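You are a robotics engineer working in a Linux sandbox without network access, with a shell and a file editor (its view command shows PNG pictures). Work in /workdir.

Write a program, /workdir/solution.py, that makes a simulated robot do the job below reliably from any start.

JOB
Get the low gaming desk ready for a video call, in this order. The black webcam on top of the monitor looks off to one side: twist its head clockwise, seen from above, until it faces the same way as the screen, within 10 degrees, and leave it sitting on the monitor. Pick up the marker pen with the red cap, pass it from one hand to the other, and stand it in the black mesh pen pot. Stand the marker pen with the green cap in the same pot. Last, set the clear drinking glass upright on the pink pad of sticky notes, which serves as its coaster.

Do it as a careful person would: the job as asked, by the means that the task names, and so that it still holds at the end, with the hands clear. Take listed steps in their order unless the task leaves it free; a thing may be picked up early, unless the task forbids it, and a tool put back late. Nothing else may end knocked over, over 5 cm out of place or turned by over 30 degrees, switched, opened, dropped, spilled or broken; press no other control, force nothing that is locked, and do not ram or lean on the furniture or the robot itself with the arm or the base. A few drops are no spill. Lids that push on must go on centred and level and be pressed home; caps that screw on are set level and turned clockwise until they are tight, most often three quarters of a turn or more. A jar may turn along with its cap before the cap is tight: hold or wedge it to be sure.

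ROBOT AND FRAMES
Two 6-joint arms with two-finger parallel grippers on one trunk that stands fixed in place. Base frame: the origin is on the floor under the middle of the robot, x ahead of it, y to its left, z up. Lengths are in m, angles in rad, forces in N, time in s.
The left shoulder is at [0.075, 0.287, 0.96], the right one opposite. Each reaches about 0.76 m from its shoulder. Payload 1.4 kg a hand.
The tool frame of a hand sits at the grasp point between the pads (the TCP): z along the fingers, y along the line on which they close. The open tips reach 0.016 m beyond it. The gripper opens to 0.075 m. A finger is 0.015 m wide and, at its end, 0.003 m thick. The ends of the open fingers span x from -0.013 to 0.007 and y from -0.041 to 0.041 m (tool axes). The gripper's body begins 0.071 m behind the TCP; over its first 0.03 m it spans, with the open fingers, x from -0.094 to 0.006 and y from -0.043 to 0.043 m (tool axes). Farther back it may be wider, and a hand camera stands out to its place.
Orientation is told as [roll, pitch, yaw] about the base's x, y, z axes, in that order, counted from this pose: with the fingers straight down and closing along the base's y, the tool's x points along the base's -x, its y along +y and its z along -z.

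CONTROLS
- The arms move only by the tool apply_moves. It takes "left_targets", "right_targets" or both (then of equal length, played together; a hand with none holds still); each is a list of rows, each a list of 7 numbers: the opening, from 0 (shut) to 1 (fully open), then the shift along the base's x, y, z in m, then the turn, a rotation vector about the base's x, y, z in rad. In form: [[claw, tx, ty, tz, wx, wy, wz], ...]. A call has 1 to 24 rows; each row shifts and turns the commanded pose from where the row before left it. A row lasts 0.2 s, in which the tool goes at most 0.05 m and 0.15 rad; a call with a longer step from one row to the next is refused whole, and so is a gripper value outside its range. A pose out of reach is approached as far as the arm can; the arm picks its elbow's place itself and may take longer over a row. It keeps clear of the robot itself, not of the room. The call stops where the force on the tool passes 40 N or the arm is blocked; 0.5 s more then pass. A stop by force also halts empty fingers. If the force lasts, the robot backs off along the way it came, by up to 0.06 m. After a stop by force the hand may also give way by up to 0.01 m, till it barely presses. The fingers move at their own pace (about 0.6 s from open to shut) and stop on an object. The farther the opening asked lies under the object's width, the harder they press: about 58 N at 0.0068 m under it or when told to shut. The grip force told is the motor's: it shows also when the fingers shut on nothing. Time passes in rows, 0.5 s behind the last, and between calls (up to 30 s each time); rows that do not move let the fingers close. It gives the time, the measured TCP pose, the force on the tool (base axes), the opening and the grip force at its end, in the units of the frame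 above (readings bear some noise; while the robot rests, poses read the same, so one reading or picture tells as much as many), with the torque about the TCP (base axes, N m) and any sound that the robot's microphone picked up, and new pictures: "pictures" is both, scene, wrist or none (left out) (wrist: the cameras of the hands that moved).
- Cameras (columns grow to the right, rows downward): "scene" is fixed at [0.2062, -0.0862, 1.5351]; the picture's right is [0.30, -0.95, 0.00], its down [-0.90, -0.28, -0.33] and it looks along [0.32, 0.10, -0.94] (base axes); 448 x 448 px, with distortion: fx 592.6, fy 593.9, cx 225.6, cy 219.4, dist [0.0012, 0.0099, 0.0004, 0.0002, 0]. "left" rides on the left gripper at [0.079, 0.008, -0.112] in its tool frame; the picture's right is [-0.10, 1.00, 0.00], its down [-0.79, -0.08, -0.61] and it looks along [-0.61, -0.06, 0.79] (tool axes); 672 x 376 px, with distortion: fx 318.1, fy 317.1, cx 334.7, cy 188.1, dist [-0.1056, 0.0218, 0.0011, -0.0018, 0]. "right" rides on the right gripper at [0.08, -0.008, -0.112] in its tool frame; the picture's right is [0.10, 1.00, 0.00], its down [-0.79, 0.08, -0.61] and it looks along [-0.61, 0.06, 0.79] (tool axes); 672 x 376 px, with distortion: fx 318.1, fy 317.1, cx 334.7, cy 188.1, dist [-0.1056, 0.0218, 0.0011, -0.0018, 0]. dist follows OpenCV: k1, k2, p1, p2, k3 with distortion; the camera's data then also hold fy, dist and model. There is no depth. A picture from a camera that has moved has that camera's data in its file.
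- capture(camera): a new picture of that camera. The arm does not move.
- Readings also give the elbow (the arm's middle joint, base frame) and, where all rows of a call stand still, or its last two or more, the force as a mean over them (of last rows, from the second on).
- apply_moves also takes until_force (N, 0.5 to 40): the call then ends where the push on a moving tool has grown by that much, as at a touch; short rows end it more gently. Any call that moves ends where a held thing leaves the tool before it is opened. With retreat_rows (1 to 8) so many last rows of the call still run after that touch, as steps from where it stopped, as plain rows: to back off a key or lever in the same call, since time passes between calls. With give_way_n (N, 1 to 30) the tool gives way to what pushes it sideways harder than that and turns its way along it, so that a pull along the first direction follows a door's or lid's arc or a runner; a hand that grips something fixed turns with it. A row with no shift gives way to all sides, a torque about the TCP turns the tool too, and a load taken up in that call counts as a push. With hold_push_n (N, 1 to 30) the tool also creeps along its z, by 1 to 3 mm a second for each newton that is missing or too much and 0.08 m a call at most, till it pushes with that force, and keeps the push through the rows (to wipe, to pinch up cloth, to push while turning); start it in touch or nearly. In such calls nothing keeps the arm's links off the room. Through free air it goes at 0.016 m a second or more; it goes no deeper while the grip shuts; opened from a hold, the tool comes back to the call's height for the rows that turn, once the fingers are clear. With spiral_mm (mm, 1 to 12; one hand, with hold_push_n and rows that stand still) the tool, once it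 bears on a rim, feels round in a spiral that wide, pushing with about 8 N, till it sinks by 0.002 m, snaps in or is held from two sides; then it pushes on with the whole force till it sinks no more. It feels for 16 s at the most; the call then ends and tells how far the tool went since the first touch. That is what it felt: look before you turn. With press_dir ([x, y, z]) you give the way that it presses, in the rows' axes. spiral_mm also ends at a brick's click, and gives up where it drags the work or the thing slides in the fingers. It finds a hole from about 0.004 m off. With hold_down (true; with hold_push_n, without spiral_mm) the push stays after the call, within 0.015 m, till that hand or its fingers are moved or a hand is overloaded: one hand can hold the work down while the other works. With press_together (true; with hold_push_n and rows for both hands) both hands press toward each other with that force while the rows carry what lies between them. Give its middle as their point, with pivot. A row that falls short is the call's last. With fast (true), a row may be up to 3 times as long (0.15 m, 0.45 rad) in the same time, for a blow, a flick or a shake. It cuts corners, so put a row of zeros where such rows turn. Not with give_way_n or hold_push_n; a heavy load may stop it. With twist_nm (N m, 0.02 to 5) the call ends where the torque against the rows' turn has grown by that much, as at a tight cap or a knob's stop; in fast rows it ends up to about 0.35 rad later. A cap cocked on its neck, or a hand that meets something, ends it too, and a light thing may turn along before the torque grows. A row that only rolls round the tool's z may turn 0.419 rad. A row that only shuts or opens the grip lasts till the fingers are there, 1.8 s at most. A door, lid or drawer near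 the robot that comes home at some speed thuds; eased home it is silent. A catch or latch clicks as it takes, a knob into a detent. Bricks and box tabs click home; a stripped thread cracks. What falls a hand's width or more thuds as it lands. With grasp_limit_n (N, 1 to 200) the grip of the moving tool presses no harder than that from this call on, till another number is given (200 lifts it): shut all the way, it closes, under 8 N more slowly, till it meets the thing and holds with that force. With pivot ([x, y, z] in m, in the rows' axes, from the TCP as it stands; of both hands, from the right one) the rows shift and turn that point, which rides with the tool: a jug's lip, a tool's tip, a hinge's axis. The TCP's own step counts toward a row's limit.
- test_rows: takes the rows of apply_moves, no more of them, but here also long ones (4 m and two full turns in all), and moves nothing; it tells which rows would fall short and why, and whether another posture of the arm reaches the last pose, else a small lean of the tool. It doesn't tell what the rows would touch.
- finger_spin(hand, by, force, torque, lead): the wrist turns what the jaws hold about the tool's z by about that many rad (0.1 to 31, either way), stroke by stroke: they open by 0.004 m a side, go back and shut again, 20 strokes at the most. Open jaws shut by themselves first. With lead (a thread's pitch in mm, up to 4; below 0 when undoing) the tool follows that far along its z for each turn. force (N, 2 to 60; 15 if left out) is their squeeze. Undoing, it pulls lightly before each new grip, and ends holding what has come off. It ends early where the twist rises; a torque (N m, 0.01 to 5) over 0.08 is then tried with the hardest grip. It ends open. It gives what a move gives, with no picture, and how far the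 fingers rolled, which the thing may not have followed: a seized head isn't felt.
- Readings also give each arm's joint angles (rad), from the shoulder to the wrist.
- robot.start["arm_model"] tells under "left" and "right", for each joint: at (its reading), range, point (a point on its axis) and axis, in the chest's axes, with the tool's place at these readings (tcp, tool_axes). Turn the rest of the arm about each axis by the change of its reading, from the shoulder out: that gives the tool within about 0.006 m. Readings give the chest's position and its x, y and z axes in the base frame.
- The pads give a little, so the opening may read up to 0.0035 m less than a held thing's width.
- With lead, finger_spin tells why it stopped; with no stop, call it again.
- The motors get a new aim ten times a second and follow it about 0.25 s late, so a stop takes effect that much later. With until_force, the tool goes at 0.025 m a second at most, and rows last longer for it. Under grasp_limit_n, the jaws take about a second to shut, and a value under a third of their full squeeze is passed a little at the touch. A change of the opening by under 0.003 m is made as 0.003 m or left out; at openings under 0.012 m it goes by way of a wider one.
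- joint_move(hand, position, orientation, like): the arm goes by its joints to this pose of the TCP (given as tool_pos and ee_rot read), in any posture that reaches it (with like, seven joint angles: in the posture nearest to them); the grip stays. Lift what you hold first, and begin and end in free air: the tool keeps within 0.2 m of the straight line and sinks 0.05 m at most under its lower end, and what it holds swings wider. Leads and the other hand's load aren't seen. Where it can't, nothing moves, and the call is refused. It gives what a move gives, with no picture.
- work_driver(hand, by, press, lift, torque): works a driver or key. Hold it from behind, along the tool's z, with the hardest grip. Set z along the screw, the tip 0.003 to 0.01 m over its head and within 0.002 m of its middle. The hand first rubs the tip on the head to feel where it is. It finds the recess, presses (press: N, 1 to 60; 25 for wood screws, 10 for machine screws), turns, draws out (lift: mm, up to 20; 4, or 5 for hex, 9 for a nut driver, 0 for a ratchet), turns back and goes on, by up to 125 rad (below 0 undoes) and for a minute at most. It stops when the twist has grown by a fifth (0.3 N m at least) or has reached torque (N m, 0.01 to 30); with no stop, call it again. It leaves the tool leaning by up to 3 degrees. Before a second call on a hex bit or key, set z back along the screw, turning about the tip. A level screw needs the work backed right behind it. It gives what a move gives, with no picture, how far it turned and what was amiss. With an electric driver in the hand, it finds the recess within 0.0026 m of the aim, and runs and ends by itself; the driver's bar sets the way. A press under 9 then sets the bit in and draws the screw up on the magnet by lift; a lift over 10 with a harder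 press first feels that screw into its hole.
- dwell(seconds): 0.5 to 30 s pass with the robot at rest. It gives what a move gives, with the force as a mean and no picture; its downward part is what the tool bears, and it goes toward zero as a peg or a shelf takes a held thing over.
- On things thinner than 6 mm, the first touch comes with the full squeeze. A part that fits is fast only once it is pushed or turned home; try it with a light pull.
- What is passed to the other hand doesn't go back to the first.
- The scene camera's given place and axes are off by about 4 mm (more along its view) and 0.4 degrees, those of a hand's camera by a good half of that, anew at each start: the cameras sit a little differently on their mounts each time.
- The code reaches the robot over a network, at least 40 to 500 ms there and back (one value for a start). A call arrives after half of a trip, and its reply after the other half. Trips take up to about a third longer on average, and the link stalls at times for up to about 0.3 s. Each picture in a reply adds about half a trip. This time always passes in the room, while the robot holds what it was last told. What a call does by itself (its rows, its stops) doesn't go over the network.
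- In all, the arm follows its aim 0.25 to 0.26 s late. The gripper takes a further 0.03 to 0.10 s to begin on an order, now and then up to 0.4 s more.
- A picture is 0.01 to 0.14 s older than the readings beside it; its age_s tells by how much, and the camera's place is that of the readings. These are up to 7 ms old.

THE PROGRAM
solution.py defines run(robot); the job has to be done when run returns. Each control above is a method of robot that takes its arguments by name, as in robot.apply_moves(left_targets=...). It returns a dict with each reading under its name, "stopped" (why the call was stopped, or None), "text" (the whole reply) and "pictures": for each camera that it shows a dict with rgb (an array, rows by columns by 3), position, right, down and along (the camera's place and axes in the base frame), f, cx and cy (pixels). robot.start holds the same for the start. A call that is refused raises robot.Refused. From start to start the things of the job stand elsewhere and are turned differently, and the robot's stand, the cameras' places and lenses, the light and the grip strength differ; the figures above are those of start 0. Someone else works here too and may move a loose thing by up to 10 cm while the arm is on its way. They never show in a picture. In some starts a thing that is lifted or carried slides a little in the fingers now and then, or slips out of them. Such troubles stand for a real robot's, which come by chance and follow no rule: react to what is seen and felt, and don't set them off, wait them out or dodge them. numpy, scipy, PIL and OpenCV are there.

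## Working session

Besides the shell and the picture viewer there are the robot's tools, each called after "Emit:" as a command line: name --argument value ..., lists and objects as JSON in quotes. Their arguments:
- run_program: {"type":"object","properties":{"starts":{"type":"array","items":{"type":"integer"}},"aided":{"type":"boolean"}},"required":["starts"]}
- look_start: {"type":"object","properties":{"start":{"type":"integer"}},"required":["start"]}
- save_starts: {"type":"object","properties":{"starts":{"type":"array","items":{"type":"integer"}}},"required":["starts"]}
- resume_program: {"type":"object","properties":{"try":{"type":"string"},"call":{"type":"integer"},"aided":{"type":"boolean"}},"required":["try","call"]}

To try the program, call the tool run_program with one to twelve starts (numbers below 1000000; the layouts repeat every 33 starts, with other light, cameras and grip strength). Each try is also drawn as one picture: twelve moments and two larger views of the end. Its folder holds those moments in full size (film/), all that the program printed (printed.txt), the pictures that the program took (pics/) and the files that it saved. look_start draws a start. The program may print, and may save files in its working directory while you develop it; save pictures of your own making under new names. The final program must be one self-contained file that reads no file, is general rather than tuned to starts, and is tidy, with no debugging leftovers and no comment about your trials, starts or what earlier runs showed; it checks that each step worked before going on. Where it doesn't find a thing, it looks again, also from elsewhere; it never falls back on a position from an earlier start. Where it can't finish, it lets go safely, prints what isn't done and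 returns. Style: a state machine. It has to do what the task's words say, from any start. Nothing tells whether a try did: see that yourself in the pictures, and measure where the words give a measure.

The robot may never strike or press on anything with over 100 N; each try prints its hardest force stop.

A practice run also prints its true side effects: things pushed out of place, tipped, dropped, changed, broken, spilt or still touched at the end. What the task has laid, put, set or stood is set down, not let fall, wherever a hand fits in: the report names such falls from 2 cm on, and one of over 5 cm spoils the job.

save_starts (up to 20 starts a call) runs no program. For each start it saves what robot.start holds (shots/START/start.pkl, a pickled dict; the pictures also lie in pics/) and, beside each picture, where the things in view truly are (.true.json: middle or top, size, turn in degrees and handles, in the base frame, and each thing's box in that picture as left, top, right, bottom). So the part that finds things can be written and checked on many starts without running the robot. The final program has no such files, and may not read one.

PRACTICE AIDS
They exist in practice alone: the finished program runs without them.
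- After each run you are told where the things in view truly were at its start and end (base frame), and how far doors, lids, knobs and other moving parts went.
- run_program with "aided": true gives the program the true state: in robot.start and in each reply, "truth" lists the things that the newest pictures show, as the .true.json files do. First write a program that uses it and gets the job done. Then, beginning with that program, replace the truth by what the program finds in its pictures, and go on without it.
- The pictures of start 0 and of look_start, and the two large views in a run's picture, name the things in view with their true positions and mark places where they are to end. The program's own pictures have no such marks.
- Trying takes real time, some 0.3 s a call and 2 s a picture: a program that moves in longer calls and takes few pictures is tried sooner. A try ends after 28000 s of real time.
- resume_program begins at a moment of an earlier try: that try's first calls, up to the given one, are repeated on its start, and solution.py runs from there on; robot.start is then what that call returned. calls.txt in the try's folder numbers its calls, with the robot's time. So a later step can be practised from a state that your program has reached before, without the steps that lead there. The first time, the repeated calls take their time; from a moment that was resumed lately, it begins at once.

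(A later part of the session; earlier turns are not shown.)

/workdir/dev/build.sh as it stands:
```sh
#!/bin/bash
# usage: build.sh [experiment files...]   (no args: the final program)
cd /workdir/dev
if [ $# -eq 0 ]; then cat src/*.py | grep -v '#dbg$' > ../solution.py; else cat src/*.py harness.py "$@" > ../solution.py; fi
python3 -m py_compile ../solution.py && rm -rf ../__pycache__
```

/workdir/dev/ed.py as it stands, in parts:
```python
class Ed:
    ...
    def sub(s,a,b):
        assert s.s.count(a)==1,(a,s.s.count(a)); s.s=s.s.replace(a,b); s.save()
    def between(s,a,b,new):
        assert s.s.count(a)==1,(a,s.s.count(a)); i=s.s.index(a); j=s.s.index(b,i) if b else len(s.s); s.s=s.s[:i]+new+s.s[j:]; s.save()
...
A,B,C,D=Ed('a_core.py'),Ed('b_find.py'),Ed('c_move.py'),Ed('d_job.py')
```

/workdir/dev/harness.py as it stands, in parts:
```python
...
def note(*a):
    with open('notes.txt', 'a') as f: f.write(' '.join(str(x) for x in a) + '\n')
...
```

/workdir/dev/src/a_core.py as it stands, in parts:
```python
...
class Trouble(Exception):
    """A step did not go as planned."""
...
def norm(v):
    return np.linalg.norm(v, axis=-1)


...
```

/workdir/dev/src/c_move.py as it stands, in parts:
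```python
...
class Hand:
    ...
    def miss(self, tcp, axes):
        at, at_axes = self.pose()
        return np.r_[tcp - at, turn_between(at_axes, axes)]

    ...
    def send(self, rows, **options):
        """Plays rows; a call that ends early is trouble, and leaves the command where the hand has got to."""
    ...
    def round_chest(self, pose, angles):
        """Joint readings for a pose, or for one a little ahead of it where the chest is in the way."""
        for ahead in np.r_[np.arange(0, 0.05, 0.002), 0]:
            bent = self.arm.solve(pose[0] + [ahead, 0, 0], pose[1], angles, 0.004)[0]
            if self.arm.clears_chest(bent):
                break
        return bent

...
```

```bash
cd /workdir/dev; sed -n 255,320p src/d_job.py; cat src/c_move.py
```

```text
        if self.colour is red:
            pen, rating = find_pen(views, self.area, self.level, green)
            if rating > 0.6:
                self.pens[green] = pen
        return 'pick_pen'

    def pen_grip(self):
        """The left hand's pose on the pen, and its opening: narrow and off to one side where a pen lies next to it."""
        pen, other = self.pens[self.colour], self.other_pen()
        axes = attitude(np.degrees(np.arctan2(pen[4], pen[3])), 25)
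        tcp = pen[:3] - 0.005 * pen[3:] + 0.007 * UP
        tcp[2] = max(tcp[2], self.level + 0.019)
        if gap(pen_balls(pen), pen_balls(other)) > 0.015:
            return (tcp, axes), 0.034
        return (tcp + 0.002 * np.sign((pen[:3] - other[:3]) @ axes[:, 1]) * axes[:, 1], axes), 0.024

    def pick_pen(self):
        left, colour, views = self.left, self.colour, []
        self.make_way(self.right)
        pose, left.opening = self.pen_grip()
        if not left.reaches(*pose, 0.004):
            raise Trouble('the pen is out of reach')
        self.travel(left, backed(pose, 0.12))
        for distance in (0.07, 0.035):
            left.move(backed(pose, distance), pace=SLOW)
            views.append(left.look())
            self.pens[colour] = fit_pen(views, self.pens[colour], colour, [0.002, 0.002, 0, 0.02, 0.02, 0])[0]
            note('near', self.pens[colour] * 1000, rate(rate_pen, views[-1:], self.pens[colour], colour).round(2).tolist())  #dbg
            if rate(rate_pen, views[-1:], self.pens[colour], colour)[0] < 0.5:
                raise Trouble('the pen is not where it was seen')
            pose = self.pen_grip()[0]
        left.settle(backed(pose, 0.028), tries=3)
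        left.creep(pose, 0.028, 5)
        self.mark('at', 'left', pose)  #dbg
        left.grip(0, 30)
        self.holder, self.hold, self.taken_at = left, hold_of(self.pens[colour], left.pose()), pose
        left.move(backed(pose, 0, 0.04), pace=SLOW)
        self.mark('up', 'left')  #dbg
        self.check_held(left)
        return 'pass_pen'

    def fit_hold(self, views):
        """Finds how the pen now sits in the hand that holds it, from pictures taken since that hand last moved."""
        pose = self.holder.pose()
        slides, twists = grid(np.arange(-0.03, 0.031, 0.005), np.arange(-0.6, 0.61, 0.1)).T
        angles = self.hold[3] + twists
        along = np.c_[np.sin(angles), 0 * angles, np.cos(angles)]
        slides = slides + self.hold[:3] @ [np.sin(self.hold[3]), 0, np.cos(self.hold[3])]
        seeds = np.c_[slides[:, None] * along + [0, 0, 0.003], angles]
        hold, rating = search(lambda holds: rate(rate_pen, views, pen_in_hand(holds, pose), self.colour),
                              np.r_[seeds, self.hold[None]], [0.003, 0.002, 0.003, 0.05])
        note('hold', self.hold * [1e3, 1e3, 1e3, 57.3], '->', hold * [1e3, 1e3, 1e3, 57.3], [round(float(rate_pen(v, pen_in_hand(hold[None], pose), self.colour)[0]), 2) for v in views])  #dbg
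        if rating < 0.28:
            raise Trouble('the pen was not seen in the hand')
        self.hold = hold

    def taking_pose(self):
        """The right hand's pose on the raised end of the pen that the left hand holds."""
        pose = self.left.pose()
        pen = pen_in_hand(self.hold, pose)
        axis = pen[3:] * np.sign(pen[5])
        along = max(PEN_LENGTH / 2 - 0.02, (pose[0] - pen[:3]) @ axis + 0.04)
        return (pen[:3] + along * axis,
                attitude(np.degrees(np.arctan2(-axis[1], -axis[0])), np.degrees(np.arccos(axis[2])) + 15))

    def pass_pen(self):


# ---------------------------------------------------------------- room to move
# Bodies are sets of balls: rows of x, y, z and radius.

def balls(points, radius):
    return np.c_[points, np.broadcast_to(radius, len(points))]


def hand_balls(tcp, axes, opening):
    finger = [(x, side * (opening / 2 + radius), z, radius) for side in (-1, 1)
              for z, radius, back in ((0.014, 0.002, -0.008), (0.003, 0.0025, -0.009), (-0.012, 0.006, -0.012),
                                      (-0.03, 0.012, -0.018), (-0.055, 0.018, -0.03)) for x in (0.006 - radius, back)]
    body = np.array(finger + [(-0.044, 0, -0.11, 0.05), (-0.044, 0, -0.17, 0.05), (0.08, 0, -0.12, 0.025)])
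    return balls(tcp + body[:, :3] @ axes.T, body[:, 3])


def pen_balls(pen):
    return balls(pen[:3] + np.linspace(-0.059, 0.059, 20)[:, None] * pen[3:], PEN_RADIUS + 0.0005)


def vessel_balls(rim, depths=(0, 0.03, 0.06, 0.085)):
    ring = rim[:3] + GLASS_RADIUS * heading(np.arange(48) * np.pi / 24)
    return balls(np.vstack([ring - depth * UP for depth in depths]), 0.002)


def gap(first, second):
    return np.min(cdist(first[:, :3], second[:, :3]) - first[:, 3:] - second[:, 3])


# ---------------------------------------------------------------- moving

BRISK, CALM, SLOW = (0.03, 0.1), (0.012, 0.07), (0.004, 0.035)      # shift and turn in a row


def backed(pose, distance, rise=0.0):
    """A pose that lies back along the fingers from another, and higher."""
    return pose[0] - distance * pose[1][:, 2] + rise * UP, pose[1]


def waypoints(poses, pace):
    """The poses, one a row, of a way through the given ones that eases in and out."""
    legs = np.array([np.r_[b[0] - a[0], turn_between(a[1], b[1])] for a, b in zip(poses, poses[1:])])
    marks = np.r_[0, np.cumsum(np.maximum(norm(legs[:, :3]) / pace[0], norm(legs[:, 3:]) / pace[1]) + 1e-9)]
    count = int(np.ceil(marks[-1])) + 2
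    speeds = np.minimum(np.minimum(np.arange(count), np.arange(count)[::-1]) + 1, 3)
    for mark in np.cumsum(speeds) / speeds.sum() * marks[-1]:
        leg = min(np.searchsorted(marks, mark), len(legs)) - 1
        step = legs[leg] * (mark - marks[leg]) / (marks[leg + 1] - marks[leg])
        yield poses[leg][0] + step[:3], turn(step[3:]) @ poses[leg][1]


class Hand:
    """Moves one arm to true poses and takes its pictures.

    Friction holds each joint back behind its command, so the command leads by as much, whichever
    way the joint turns. It also makes up for what the soft joints give under a load, and for
    a remaining bias, which is learnt from where the joints come to rest.
    """

    FRICTION = np.array([0.0025, 0.013, 0.0025, 0.004, 0.005, 0.0035])

    def __init__(self, name, job):
        self.name, self.job = name, job
        self.arm = Arm(name, job.robot.start)
        self.opening = float(np.clip(self.width, 0, FULL_OPENING))
        self.command = self.angles
        self.lead, self.bias = np.zeros(6), np.zeros(6)
        self.load, self.load_at = 0.0, np.zeros(3)      # the weight that the hand bears, and where, in tool axes

    @property
    def width(self):
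        return self.job.reply[self.name + '_width']

    @property
    def angles(self):
        return self.arm.joints(self.job.reply)

    def pose(self):
        return self.arm.true_pose(self.angles)

    def miss(self, tcp, axes):
        at, at_axes = self.pose()
        return np.r_[tcp - at, turn_between(at_axes, axes)]

    def reaches(self, tcp, axes, margin=0.025):
        angles, miss = self.arm.solve(tcp, axes, self.arm.rest, margin)
        return miss < 0.0005 and self.arm.clears_chest(angles)

    def can_follow(self, *poses, margin=0.025):
        """Whether the arm can pass through poses from here, with a little room to spare toward the robot's body."""
        if not all(self.reaches(*pose, margin) for pose in poses[::-1]):
            return False
        aims = [self.arm.chain(self.arm.solve(tcp - [0.006, 0, 0], axes, self.arm.rest, 0.02)[0])[:2]
                for tcp, axes in poses]
        rows = [[1.0, *(aim[0] - last[0]), *turn_between(last[1], aim[1])]
                for last, aim in zip([self.arm.chain(self.command), *aims], aims)]
        return 'would fall short' not in self.job.robot.test_rows(**{self.name + '_targets': rows})['text']

    def send(self, rows, **options):
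        """Plays rows; a call that ends early is trouble, and leaves the command where the hand has got to."""
        robot = self.job.robot
        for part in np.array_split(np.array(rows), (len(rows) + 23) // 24):
            reply = self.job.reply = robot.apply_moves(**{self.name + '_targets': part.tolist()}, **options)
            cause = reply['stopped'] or next((key for key in reply if 'out of reach' in key), None)
            if cause:
                self.command, self.lead = self.angles, np.zeros(6)
                if not reply['stopped']:
                    self.job.reply = robot.joint_move(hand=self.name, position=reply[self.name + '_tool_pos'],
                                                      orientation=reply[self.name + '_ee_rot'],
                                                      like=reply[self.name + '_joint angles'])
                raise Trouble(f'the {self.name} hand was stopped ({cause})')

    def round_chest(self, pose, angles):
        """Joint readings for a pose, or for one a little ahead of it where the chest is in the way."""
        for ahead in np.r_[np.arange(0, 0.05, 0.002), 0]:
            bent = self.arm.solve(pose[0] + [ahead, 0, 0], pose[1], angles, 0.004)[0]
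            if self.arm.clears_chest(bent):
                break
        return bent

    def move(self, *goals, pace=BRISK, free=True, load=None):
        """Takes the TCP through poses, to bear `load` at their end; `free` says that it presses on nothing."""
        angles, rows, poses = self.angles, [], list(waypoints([self.pose(), *goals], pace))
        aim = self.arm.chain(self.command)[:2]
        for pose, self.load in zip(poses, np.linspace(self.load, self.load if load is None else load, len(poses))):
            before, angles = angles, self.round_chest(pose, angles)
            self.lead = np.clip(self.lead + 8 * (angles - before), -self.FRICTION, self.FRICTION)
            self.command = np.clip(angles + self.lead + self.bias - self.load * self.arm.sag(angles, self.load_at),
                                   self.arm.stops[0] + 0.001, self.arm.stops[1] - 0.001)
            last, aim = aim, self.arm.chain(self.command)[:2]
            step = np.r_[aim[0] - last[0], turn_between(last[1], aim[1])]
            parts = int(max(norm(step[:3]) / 0.048, norm(step[3:]) / 0.145)) + 1
            rows += [[self.opening / FULL_OPENING, *(step / parts)]] * parts
        self.send(rows)
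        if free:
            MISSES.append((round(1e3 * norm(self.arm.true_pose(angles)[0] - self.pose()[0]), 1).item(), round(1e3 * norm(goals[-1][0] - self.pose()[0]), 1).item(), LOG.n))  #dbg
            if norm(self.arm.true_pose(angles)[0] - self.pose()[0]) > 0.02:
                raise Trouble(f'the {self.name} hand is held back')
            self.bias = np.clip(self.bias + 0.6 * (angles - self.angles), -0.04, 0.04)

    def settle(self, pose, tolerance=0.001, tries=5):
        """Moves to a pose close by, and works off what it then still misses."""
        for _ in range(tries):
            miss = self.miss(*pose)
            if norm(miss[:3]) < tolerance and norm(miss[3:]) < 15 * tolerance:
                break
            self.move(pose, pace=SLOW)
        if norm(self.miss(*pose)[:3]) > 0.007:
            raise Trouble(f'the {self.name} hand does not get to its place')

    def creep(self, pose, distance, steps):
        """Comes along the fingers to a pose in steps, and takes one back where it strays or is held up."""
        step = 1
        for _ in range(steps + 6):
            goal = backed(pose, distance * (1 - step / steps))
            self.move(goal, pace=SLOW)
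            step = step + 1 if norm(self.miss(*goal)[:3]) < 0.004 else max(step - 1, 0)
            if step > steps:
                return
        raise Trouble(f'something is in the way of the {self.name} hand')

    def grip(self, opening, force=None):
        """Sets the jaws' opening, with a limit to their squeeze, and waits till they are there."""
        self.opening = float(np.clip(opening, 0, FULL_OPENING))
        self.send([[self.opening / FULL_OPENING, 0, 0, 0, 0, 0, 0]] * 3, **({'grasp_limit_n': force} if force else {}))

    def picture(self):
        return View(self.arm, {**self.job.reply, **self.job.robot.capture(camera=self.name)})

    def look(self):
        """A picture that is tied to the earlier ones, which also tells where the hand truly is."""
        view = self.picture()
        self.job.calibration.add(view)
        self.job.calibration.solve(6, 0.012)
        view.update()
        self.arm.slack = view.slack
        return view
```

```bash
cd /workdir; ls runs | tail -15; sed -n 95,125p runs/029_start70006/calls.txt | cut -c1-260; cat runs/029_start70006/printed.txt
```

```text
028_start419
028_start435
028_start464
028_start497
029_start70001
029_start70002
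029_start70003
029_start70004
029_start70005
029_start70006
029_start70007
029_start70008
029_start70009
029_start70010
030_start70006
95 199.4 s apply_moves
96 203.0 s apply_moves
97 203.0 s capture
98 204.1 s capture
99 206.5 s test_rows
100 208.5 s apply_moves
101 209.7 s apply_moves
102 210.8 s apply_moves
103 212.4 s apply_moves
104 214.2 s apply_moves
105 215.9 s apply_moves
106 217.2 s apply_moves
107 218.6 s apply_moves
108 221.2 s apply_moves
109 222.0 s joint_move
110 224.6 s apply_moves
111 227.9 s apply_moves
112 228.0 s test_rows
113 231.2 s apply_moves
114 231.3 s capture
115 232.2 s test_rows
116 235.1 s apply_moves
117 235.1 s capture
118 237.4 s test_rows
119 240.0 s apply_moves
120 240.1 s capture
121 246.0 s apply_moves
122 246.1 s test_rows
123 248.5 s apply_moves
124 248.6 s capture
125 255.7 s apply_moves
stand_pen: the right hand was stopped (right hand out of reach, approached as far as the arm can)
pick_pen: the pen is out of reach
find_pen: the left hand was stopped (left hand out of reach, approached as far as the arm can)
find_pen: the left hand was stopped (left hand out of reach, approached as far as the arm can)
find_pen: the left hand was stopped (left hand out of reach, approached as far as the arm can)
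pick_pen: the pen is out of reach
pick_pen: the pen is out of reach
Not done: pass the red pen over and stand it in the pot; stand the green pen in the pot; set the glass on the pad; take the hands clear
```

```bash
cd /workdir/dev; cat src/a_core.py | sed -n 1,175p
```

```text
"""Gets a gaming desk ready for a video call: webcam, two marker pens, drinking glass.

The arms' readings are off by some degrees, so the hand cameras first survey the desk and the
arms are calibrated from those pictures. Each thing is then found by fitting its shape to fresh
pictures just before it is handled, and each step is checked before the next one begins.
Lengths are in m and angles in rad, unless a name or a comment says degrees.
"""
from functools import lru_cache

import cv2
import numpy as np
from scipy.spatial.distance import cdist
from scipy.spatial.transform import Rotation

UP = np.array([0.0, 0.0, 1.0])
FINGERS_DOWN = np.diag([-1.0, 1.0, -1.0])
FULL_OPENING = 0.075
TIP_REACH = 0.016
DESK_GUESS = 0.31       # about how high a low desk is; the pictures tell it exactly


class Trouble(Exception):
    """A step did not go as planned."""


# ---------------------------------------------------------------- geometry

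def norm(v):
    return np.linalg.norm(v, axis=-1)


def unit(v):
    v = np.asarray(v, float)
    return v / np.maximum(norm(v), 1e-12)[..., None]


def turn(vector):
    return cv2.Rodrigues(np.asarray(vector, float))[0]


def turn_between(start, end):
    return Rotation.from_matrix(end @ start.T).as_rotvec()


def heading(angle):
    return np.stack([np.cos(angle), np.sin(angle), np.zeros_like(angle)], -1)


def attitude(yaw, tilt=0.0, side=0.0):
    """Tool axes, from degrees: fingers tilted forward and to their left, then turned about z."""
    return Rotation.from_euler('xyz', [side, -tilt, yaw], degrees=True).as_matrix() @ FINGERS_DOWN


# ---------------------------------------------------------------- arms and their cameras

class Arm:
    """An arm's kinematics, and what is known of the errors in its readings."""

    JOINTS = [0, 1, 3, 4, 5, 6]
    STIFFNESS = np.array([80.0, 80.0, 80.0, 10.0, 10.0, 10.0])      # N m a rad

    def __init__(self, name, start):
        model, chest = start['arm_model'][name], np.array(start['chest position'])
        self.name, self.chest = name, chest
        self.rest = np.array(model['at'])[self.JOINTS]
        self.stops = np.array(model['range'])[self.JOINTS].T
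        self.low, self.high = self.stops.copy()
        self.low[2] = max(self.low[2], 0.5)     # a straighter elbow gains little reach and may snap through
        self.points = np.array(model['point'])[self.JOINTS] + chest
        self.axes = unit(np.array(model['axis'])[self.JOINTS])
        self.rest_tcp = np.array(model['tcp']) + chest
        self.rest_axes = Rotation.from_matrix(np.array(model['tool_axes']).T).as_matrix()
        self.trust_readings()

    def trust_readings(self):
        self.offsets = np.zeros(6)      # true minus read joint angles
        self.shift = np.zeros(3)        # true minus read place of the TCP, in tool axes
        self.mount = np.zeros(3)        # true minus told place of the camera on the hand
        self.slack = np.zeros(6)        # further turn and shift of the hand in its present posture

    def joints(self, reply):
        return np.array(reply[self.name + '_joint angles'])[self.JOINTS]

    def chain(self, angles):
        """TCP, tool axes, and each joint's point and axis at these joint angles."""
        rot, move, points, axes = np.eye(3), np.zeros(3), [], []
        for point, axis, angle in zip(self.points, self.axes, angles - self.rest):
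            points.append(rot @ point + move)
            axes.append(rot @ axis)
            rot = rot @ turn(axis * angle)
            move = points[-1] - rot @ point
        return rot @ self.rest_tcp + move, rot @ self.rest_axes, np.array(points), np.array(axes)

    def true_pose(self, angles, slack=None):
        slack = self.slack if slack is None else slack
        tcp, axes = self.chain(angles + self.offsets)[:2]
        return tcp + axes @ self.shift + slack[3:], turn(slack[:3]) @ axes

    def clears_chest(self, angles):
        """Whether the elbow and the forearm keep off the ledge under the robot's chest."""
        x, _, z = (np.linspace(*self.chain(angles)[2][2:4], 20) - self.chest).T
        distances = np.hypot(np.maximum(x - 0.158, 0), np.maximum(np.abs(z + 0.118) - 0.022, 0))
        return distances[0] > 0.072 and distances.min() > 0.054

    def sag(self, angles, offset):
        """How far each joint gives under a newton of weight that hangs at an offset from the TCP, in tool axes."""
        tcp, tool, points, axes = self.chain(angles)
        return np.cross(axes, tcp + tool @ offset - points) @ -UP / self.STIFFNESS

    def solve(self, tcp, axes, angles, margin=0.0):
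        """Joint readings, near the given ones, that truly bring the tool to a pose; and the miss."""
        angles = angles.copy()
        for _ in range(60):
            at, at_axes = self.true_pose(angles)
            error = np.r_[tcp - at, 0.15 * turn_between(at_axes, axes)]
            points, joint_axes = self.chain(angles + self.offsets)[2:]
            rates = np.c_[np.cross(joint_axes, at - points), 0.15 * joint_axes].T
            push = error @ rates
            rates[:, ((angles >= self.high - margin) & (push > 0)) | ((angles <= self.low + margin) & (push < 0))] = 0
            step = np.linalg.solve(rates.T @ rates + 1e-4 * np.eye(6), error @ rates)
            if np.abs(step).max() < 1e-5:
                break
            angles = np.clip(angles + step * min(1.0, 0.3 / np.abs(step).max()), self.low + margin, self.high - margin)
        return angles, norm(error)


class View:
    """A picture of a hand camera, with the place from which it was truly taken."""

    def __init__(self, arm, reply):
        picture = reply['pictures'][arm.name]
        self.arm, self.rgb = arm, picture['rgb']
        self.angles, self.width = arm.joints(reply), reply[arm.name + '_width']
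        self.lens = np.array([[picture['f'], 0, picture['cx']], [0, picture['fy'], picture['cy']], [0, 0, 1]])
        self.distortion = np.array(picture['dist'], float)
        tcp, tool = arm.chain(self.angles)[:2]
        axes = Rotation.from_matrix(np.array([picture[key] for key in ('right', 'down', 'along')]).T).as_matrix()
        self.seat, self.seat_axes = tool.T @ (np.array(picture['position']) - tcp), tool.T @ axes
        self.slack = np.zeros(6)
        self.update()

    def update(self):
        self.tcp, self.tool = self.arm.true_pose(self.angles, self.slack)
        self.place = self.tcp + self.tool @ (self.seat + self.arm.mount)
        self.axes = self.tool @ self.seat_axes

    def project(self, points):
        """Pixels of points in the base frame; far outside the picture where they cannot show."""
        c = (points - self.place) @ self.axes
        ahead = (np.abs(c[..., 0]) < 1.6 * c[..., 2]) & (np.abs(c[..., 1]) < 1.6 * c[..., 2])
        depth = np.where(ahead, c[..., 2], 1.0)
        x, y = c[..., 0] / depth, c[..., 1] / depth
        k1, k2, p1, p2 = self.distortion[:4]
        r = x * x + y * y
        radial = 1 + r * (k1 + k2 * r)
        u = self.lens[0, 0] * (x * radial + 2 * p1 * x * y + p2 * (r + 2 * x * x)) + self.lens[0, 2]
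        v = self.lens[1, 1] * (y * radial + 2 * p2 * x * y + p1 * (r + 2 * y * y)) + self.lens[1, 2]
        return np.where(ahead[..., None], np.stack([u, v], -1), -999.0)

    def rays(self, pixels):
        """Unit directions of pixels, in the camera's axes."""
        flat = cv2.undistortPointsIter(np.asarray(pixels, float).reshape(-1, 1, 2), self.lens, self.distortion,
                                       None, None, (cv2.TERM_CRITERIA_COUNT, 20, 0))[:, 0]
        return unit(np.c_[flat, np.ones(len(flat))])

    @lru_cache(maxsize=6)
    def clear(self):
        """1 where the picture shows the room, 0 where it shows the hand itself."""
        clear = np.ones(self.rgb.shape[:2], np.float32)
        clear[int(self.lens[1, 2]) + 90:] = 0
        outline = np.array([[0.009, -0.001, 0.018], [0.009, 0.005, 0.018], [-0.011, -0.001, 0.018],
                            [0.009, 0.039, -0.062], [-0.045, -0.001, -0.05], [0.009, 0.027, -0.03]])
        for side in (-1, 1):
            corners = (outline + [0, self.width / 2, 0]) * [1, side, 1]
            pixels = np.round(self.project(self.tcp + corners @ self.tool.T)).astype(np.int32)
```

```bash
cd /workdir; cat > solution.py <<'EOF'
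import numpy as np
def run(robot):
    s = robot.start
    print({k: v for k, v in s.items() if k not in ('pictures', 'arm_model')})
EOF
ls runs/029_start70006
```

```text
calls.txt
film
film.png
pics
printed.txt
solution.py
```

Emit:
resume_program --try "029_start70006" --call 108

```text
start 70006: the program ran to its end; ended at 221 s after 0 calls; force stops 0; side effects: none; picture: runs/031_start70006/film.png
truly, at the start (base frame, m): webcam head middle [0.513, -0.004, 0.739], turned to 40.0 degrees (shut -60.0, open 60.0); marker pen middle [0.293, -0.01, 0.409], turned -90.0 degrees; pen pot middle [0.302, -0.15, 0.357], turned -90.0 degrees; marker pen middle [0.317, -0.01, 0.409], turned -90.0 degrees; tumbler middle [0.305, -0.01, 0.354], turned -90.0 degrees; sticky notes middle [0.305, -0.245, 0.313], turned -90.0 degrees; webcam middle [0.519, -0.004, 0.695], turned -90.0 degrees
truly, at the end (base frame, m): webcam head middle [0.512, -0.005, 0.739], turned to -1.0 degrees (shut -60.0, open 60.0); marker pen middle [0.29, -0.148, 0.376], turned 163.0 degrees; pen pot middle [0.302, -0.15, 0.357], turned -90.0 degrees; marker pen middle [0.317, -0.01, 0.409], turned -90.0 degrees; tumbler middle [0.305, -0.01, 0.354], turned -90.0 degrees; sticky notes middle [0.305, -0.245, 0.313], turned -90.0 degrees; second control key middle [0.379, -0.144, 0.332], slid to -0.0 (shut 0.0, open 0.004); back arrow key middle [0.379, -0.171, 0.332], slid to -0.0 (shut 0.0, open 0.004); function key middle [0.38, -0.118, 0.332], slid to -0.0 (shut 0.0, open 0.004); down arrow key middle [0.378, -0.19, 0.332], slid to -0.0 (shut 0.0, open 0.004); second alt key middle [0.38, -0.095, 0.332], slid to -0.0 (shut 0.0, open 0.004); forward arrow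 key middle [0.378, -0.209, 0.332], slid to -0.0 (shut 0.0, open 0.004); second shift key middle [0.398, -0.151, 0.333], slid to -0.0 (shut 0.0, open 0.004); slash key middle [0.398, -0.116, 0.333], slid to -0.0 (shut 0.0, open 0.004); up arrow key middle [0.397, -0.19, 0.333], slid to -0.0 (shut 0.0, open 0.004); full stop key middle [0.399, -0.097, 0.333], slid to -0.0 (shut 0.0, open 0.004)
truly, parts that move: webcam head turns from -60 (shut) to 60 (open) degrees: 40 at the start, -1 to 40 on the way, -1 at the end; monitor screen turns from -4 (shut) to 15 (open) degrees: -0 at the start, -0.2 to -0 on the way, -0.2 at the end; back arrow key slides from 0 (shut) to 4 (open) mm: -0 at the start, -0 to -0 on the way, -0 at the end; down arrow key slides from 0 (shut) to 4 (open) mm: -0 at the start, -0 to -0 on the way, -0 at the end; up arrow key slides from 0 (shut) to 4 (open) mm: -0 at the start, -0 to -0 on the way, -0 at the end; forward arrow key slides from 0 (shut) to 4 (open) mm: -0 at the start, -0 to -0 on the way, -0 at the end; second control key slides from 0 (shut) to 4 (open) mm: -0 at the start, -0 to -0 on the way, -0 at the end; second shift key slides from 0 (shut) to 4 (open) mm: -0 at the start, -0 to -0 on the way, -0 at the end
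{'stopped': None, 'text': "clock: 221.2\nleft_tool_pos: [0.2899, 0.0601, 0.6288]\nleft_ee_rot: [-0.033, -0.618, -1.45]\nleft_wrist_force: [1.5, 0.5, -3.3]\nleft_wrist_torque: [-0.05, -0.03, -0.03]\nleft_width: 0.0749\nleft_gripper_force: 0.1\nleft_joint angles: [0.667, 0.976, 0.0, 2.328, -0.606, 1.124, -0.693]\nleft_elbow: [0.2469, 0.152, 1.1079]\nright_tool_pos: [0.2629, -0.1307, 0.5342]\nright_ee_rot: [0.101, -0.492, -0.326]\nright_wrist_force: [-1.8, 0.3, -3.5]\nright_wrist_torque: [0.0, -0.05, -0.03]\nright_width: 0.0282\nright_gripper_force: 0.0\nright_joint angles: [0.803, 1.368, 0.0, 2.3, -0.848, 1.962, 1.038]\nright_elbow: [0.2539, -0.1, 1.013]\nright hand out of reach, approached as far as the arm can: row 10 (row 10: the arm would meet the robot's body; short by 0.004 m and 0.017 rad)\nright joints allow a turn about the tool's z of: [0.0, -0.873]\nchest position: [-0.0, 0.0001, 0.96]\nchest axes: [[1.0, 0.0, 0.0], [0.0, 1.0, 0.0], [0.0, 0.0, 1.0]]", 'clock': 221.2, 'left_tool_pos': [0.2899, 0.0601, 0.6288], 'left_ee_rot': [-0.033, -0.618, -1.45], 'left_wrist_force': [1.5, 0.5, -3.3], 'left_wrist_torque': [-0.05, -0.03, -0.03], 'left_width': 0.0749, 'left_gripper_force': 0.1, 'left_joint angles': [0.667, 0.976, 0.0, 2.328, -0.606, 1.124, -0.693], 'left_elbow': [0.2469, 0.152, 1.1079], 'right_tool_pos': [0.2629, -0.1307, 0.5342], 'right_ee_rot': [0.101, -0.492, -0.326], 'right_wrist_force': [-1.8, 0.3, -3.5], 'right_wrist_torque': [0.0, -0.05, -0.03], 'right_width': 0.0282, 'right_gripper_force': 0.0, 'right_joint angles': [0.803, 1.368, 0.0, 2.3, -0.848, 1.962, 1.038], 'right_elbow': [0.2539, -0.1, 1.013], 'right hand out of reach, approached as far as the arm can': "row 10 (row 10: the arm would meet the robot's body; short by 0.004 m and 0.017 rad)", "right joints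 allow a turn about the tool's z of": [0.0, -0.873], 'chest position': [-0.0, 0.0001, 0.96], 'chest axes': [[1.0, 0.0, 0.0], [0.0, 1.0, 0.0], [0.0, 0.0, 1.0]]}
```

```bash
cd /workdir/dev; cp -r src src_030; cat ed.py; python3 - <<'EOF'
exec(open('ed.py').read())
C.between('''    def send(self, rows, **options):''', '''    def round_chest(self, pose, angles):''', '''    def send(self, rows, **options):
        """Plays rows and tells whether all were in reach; if not, the command is left where the hand has got to."""
        robot = self.job.robot
        for part in np.array_split(np.array(rows), (len(rows) + 23) // 24):
            reply = self.job.reply = robot.apply_moves(**{self.name + '_targets': part.tolist()}, **options)
            if reply['stopped'] or any('out of reach' in key for key in reply):
                self.command, self.lead = self.angles, np.zeros(6)
                if reply['stopped']:
                    raise Trouble(f'the {self.name} hand was stopped ({reply["stopped"]})')
                self.job.reply = robot.joint_move(hand=self.name, position=reply[self.name + '_tool_pos'],
                                                  orientation=reply[self.name + '_ee_rot'],
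                                                  like=reply[self.name + '_joint angles'])
                return False
        return True

''')
EOF
sed -n '/def send/,/def settle/p' src/c_move.py
```

```text
class Ed:
    def __init__(s,f): s.f='/workdir/dev/src/'+f; s.s=open(s.f).read()
    def sub(s,a,b):
        assert s.s.count(a)==1,(a,s.s.count(a)); s.s=s.s.replace(a,b); s.save()
    def between(s,a,b,new):
        assert s.s.count(a)==1,(a,s.s.count(a)); i=s.s.index(a); j=s.s.index(b,i) if b else len(s.s); s.s=s.s[:i]+new+s.s[j:]; s.save()
    def save(s): open(s.f,'w').write(s.s)
A,B,C,D=Ed('a_core.py'),Ed('b_find.py'),Ed('c_move.py'),Ed('d_job.py')
    def send(self, rows, **options):
        """Plays rows and tells whether all were in reach; if not, the command is left where the hand has got to."""
        robot = self.job.robot
        for part in np.array_split(np.array(rows), (len(rows) + 23) // 24):
            reply = self.job.reply = robot.apply_moves(**{self.name + '_targets': part.tolist()}, **options)
            if reply['stopped'] or any('out of reach' in key for key in reply):
                self.command, self.lead = self.angles, np.zeros(6)
                if reply['stopped']:
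                    raise Trouble(f'the {self.name} hand was stopped ({reply["stopped"]})')
                self.job.reply = robot.joint_move(hand=self.name, position=reply[self.name + '_tool_pos'],
                                                  orientation=reply[self.name + '_ee_rot'],
                                                  like=reply[self.name + '_joint angles'])
                return False
        return True

    def round_chest(self, pose, angles):
        """Joint readings for a pose, or for one a little ahead of it where the chest is in the way."""
        for ahead in np.r_[np.arange(0, 0.05, 0.002), 0]:
            bent = self.arm.solve(pose[0] + [ahead, 0, 0], pose[1], angles, 0.004)[0]
            if self.arm.clears_chest(bent):
                break
        return bent

    def move(self, *goals, pace=BRISK, free=True, load=None):
        """Takes the TCP through poses, to bear `load` at their end; `free` says that it presses on nothing."""
        angles, rows, poses = self.angles, [], list(waypoints([self.pose(), *goals], pace))
        aim = self.arm.chain(self.command)[:2]
        for pose, self.load in zip(poses, np.linspace(self.load, self.load if load is None else load, len(poses))):
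            before, angles = angles, self.round_chest(pose, angles)
            self.lead = np.clip(self.lead + 8 * (angles - before), -self.FRICTION, self.FRICTION)
            self.command = np.clip(angles + self.lead + self.bias - self.load * self.arm.sag(angles, self.load_at),
                                   self.arm.stops[0] + 0.001, self.arm.stops[1] - 0.001)
            last, aim = aim, self.arm.chain(self.command)[:2]
            step = np.r_[aim[0] - last[0], turn_between(last[1], aim[1])]
            parts = int(max(norm(step[:3]) / 0.048, norm(step[3:]) / 0.145)) + 1
            rows += [[self.opening / FULL_OPENING, *(step / parts)]] * parts
        self.send(rows)
        if free:
            MISSES.append((round(1e3 * norm(self.arm.true_pose(angles)[0] - self.pose()[0]), 1).item(), round(1e3 * norm(goals[-1][0] - self.pose()[0]), 1).item(), LOG.n))  #dbg
            if norm(self.arm.true_pose(angles)[0] - self.pose()[0]) > 0.02:
                raise Trouble(f'the {self.name} hand is held back')
            self.bias = np.clip(self.bias + 0.6 * (angles - self.angles), -0.04, 0.04)

    def settle(self, pose, tolerance=0.001, tries=5):
```

```bash
cd /workdir/dev; python3 - <<'EOF'
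exec(open('ed.py').read())
C.sub('''        self.send(rows)
        if free:
''', '''        if not self.send(rows):
            note('SHORT', self.name, self.miss(*goals[-1]) * [1e3, 1e3, 1e3, 57.3, 57.3, 57.3])  #dbg
            if not free or norm(self.miss(*goals[-1])[:3]) > 0.015:
                raise Trouble(f'the {self.name} hand does not reach that far')
        elif free:
''')
EOF
./build.sh; awk 'length>120' ../solution.py; wc -l ../solution.py; grep -n "note(\|mark(\|MISSES\|LOG" ../solution.py; python3 -m pyflakes ../solution.py 2>&1 | head
```

```text
1370 ../solution.py
python3.13: No module named pyflakes
```

Emit:
run_program --starts '[70006]'

```text
start 70006: the program ran to its end; ended at 413 s after 219 calls; force stops 0; side effects: none; picture: runs/032_start70006/film.png
truly, at the start (base frame, m): webcam head middle [0.513, -0.004, 0.739], turned to 40.0 degrees (shut -60.0, open 60.0); marker pen middle [0.293, -0.01, 0.409], turned -90.0 degrees; pen pot middle [0.302, -0.15, 0.357], turned -90.0 degrees; marker pen middle [0.317, -0.01, 0.409], turned -90.0 degrees; tumbler middle [0.305, -0.01, 0.354], turned -90.0 degrees; sticky notes middle [0.305, -0.245, 0.313], turned -90.0 degrees; webcam middle [0.519, -0.004, 0.695], turned -90.0 degrees
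truly, at the end (base frame, m): webcam head middle [0.513, -0.006, 0.739], turned to -0.8 degrees (shut -60.0, open 60.0); marker pen middle [0.297, -0.147, 0.373], turned 148.0 degrees; pen pot middle [0.302, -0.15, 0.357], turned -90.0 degrees; marker pen middle [0.304, -0.129, 0.378], turned 148.0 degrees; tumbler middle [0.306, -0.239, 0.364], turned -100.0 degrees; sticky notes middle [0.305, -0.245, 0.313], turned -90.0 degrees; lamp plug middle [0.209, 0.44, 0.5], turned -6.0 degrees; decimal key middle [0.377, -0.251, 0.332], slid to -0.0 (shut 0.0, open 0.004); keypad enter key middle [0.386, -0.269, 0.333], slid to -0.0 (shut 0.0, open 0.004); keypad zero key middle [0.377, -0.232, 0.332], slid to -0.0 (shut 0.0, open 0.004); forward mouse button middle [0.391, -0.312, 0.33], slid to -0.0 (shut 0.0, open 0.001); mouse middle [0.379, -0.342, 0.329], turned -99.0 degrees; keypad three key middle [0.396, -0.251, 0.333], slid to -0.0 (shut 0.0, open 0.004); forward arrow key middle [0.378, -0.209, 0.332], slid to -0.0 (shut 0.0, open 0.004); keypad two key middle [0.396, -0.232, 0.333], slid to -0.0 (shut 0.0, open 0.004); main mouse button middle [0.414, -0.331, 0.334], slid to -0.0 (shut 0.0, open 0.001)
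truly, parts that move: webcam head turns from -60 (shut) to 60 (open) degrees: 40 at the start, -0.8 to 40 on the way, -0.8 at the end; monitor screen turns from -4 (shut) to 15 (open) degrees: -0 at the start, -0.2 to -0 on the way, -0.2 at the end; back arrow key slides from 0 (shut) to 4 (open) mm: -0 at the start, -0 to -0 on the way, -0 at the end; down arrow key slides from 0 (shut) to 4 (open) mm: -0 at the start, -0 to -0 on the way, -0 at the end; up arrow key slides from 0 (shut) to 4 (open) mm: -0 at the start, -0 to -0 on the way, -0 at the end; forward arrow key slides from 0 (shut) to 4 (open) mm: -0 at the start, -0 to -0 on the way, -0 at the end; second control key slides from 0 (shut) to 4 (open) mm: -0 at the start, -0 to -0 on the way, -0 at the end; second shift key slides from 0 (shut) to 4 (open) mm: -0 at the start, -0 to -0 on the way, -0 at the end
The job is done.
```

```bash
cd /workdir; grep -n joint_move runs/032_start70006/calls.txt; cat runs/032_start70006/printed.txt; cp solution.py dev/solution_032.py; for s in $(seq 70011 70030); do echo -n "$s:$((s%33)) "; done
```

```text
The job is done.
70011:18 70012:19 70013:20 70014:21 70015:22 70016:23 70017:24 70018:25 70019:26 70020:27 70021:28 70022:29 70023:30 70024:31 70025:32 70026:0 70027:1 70028:2 70029:3 70030:4 
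```

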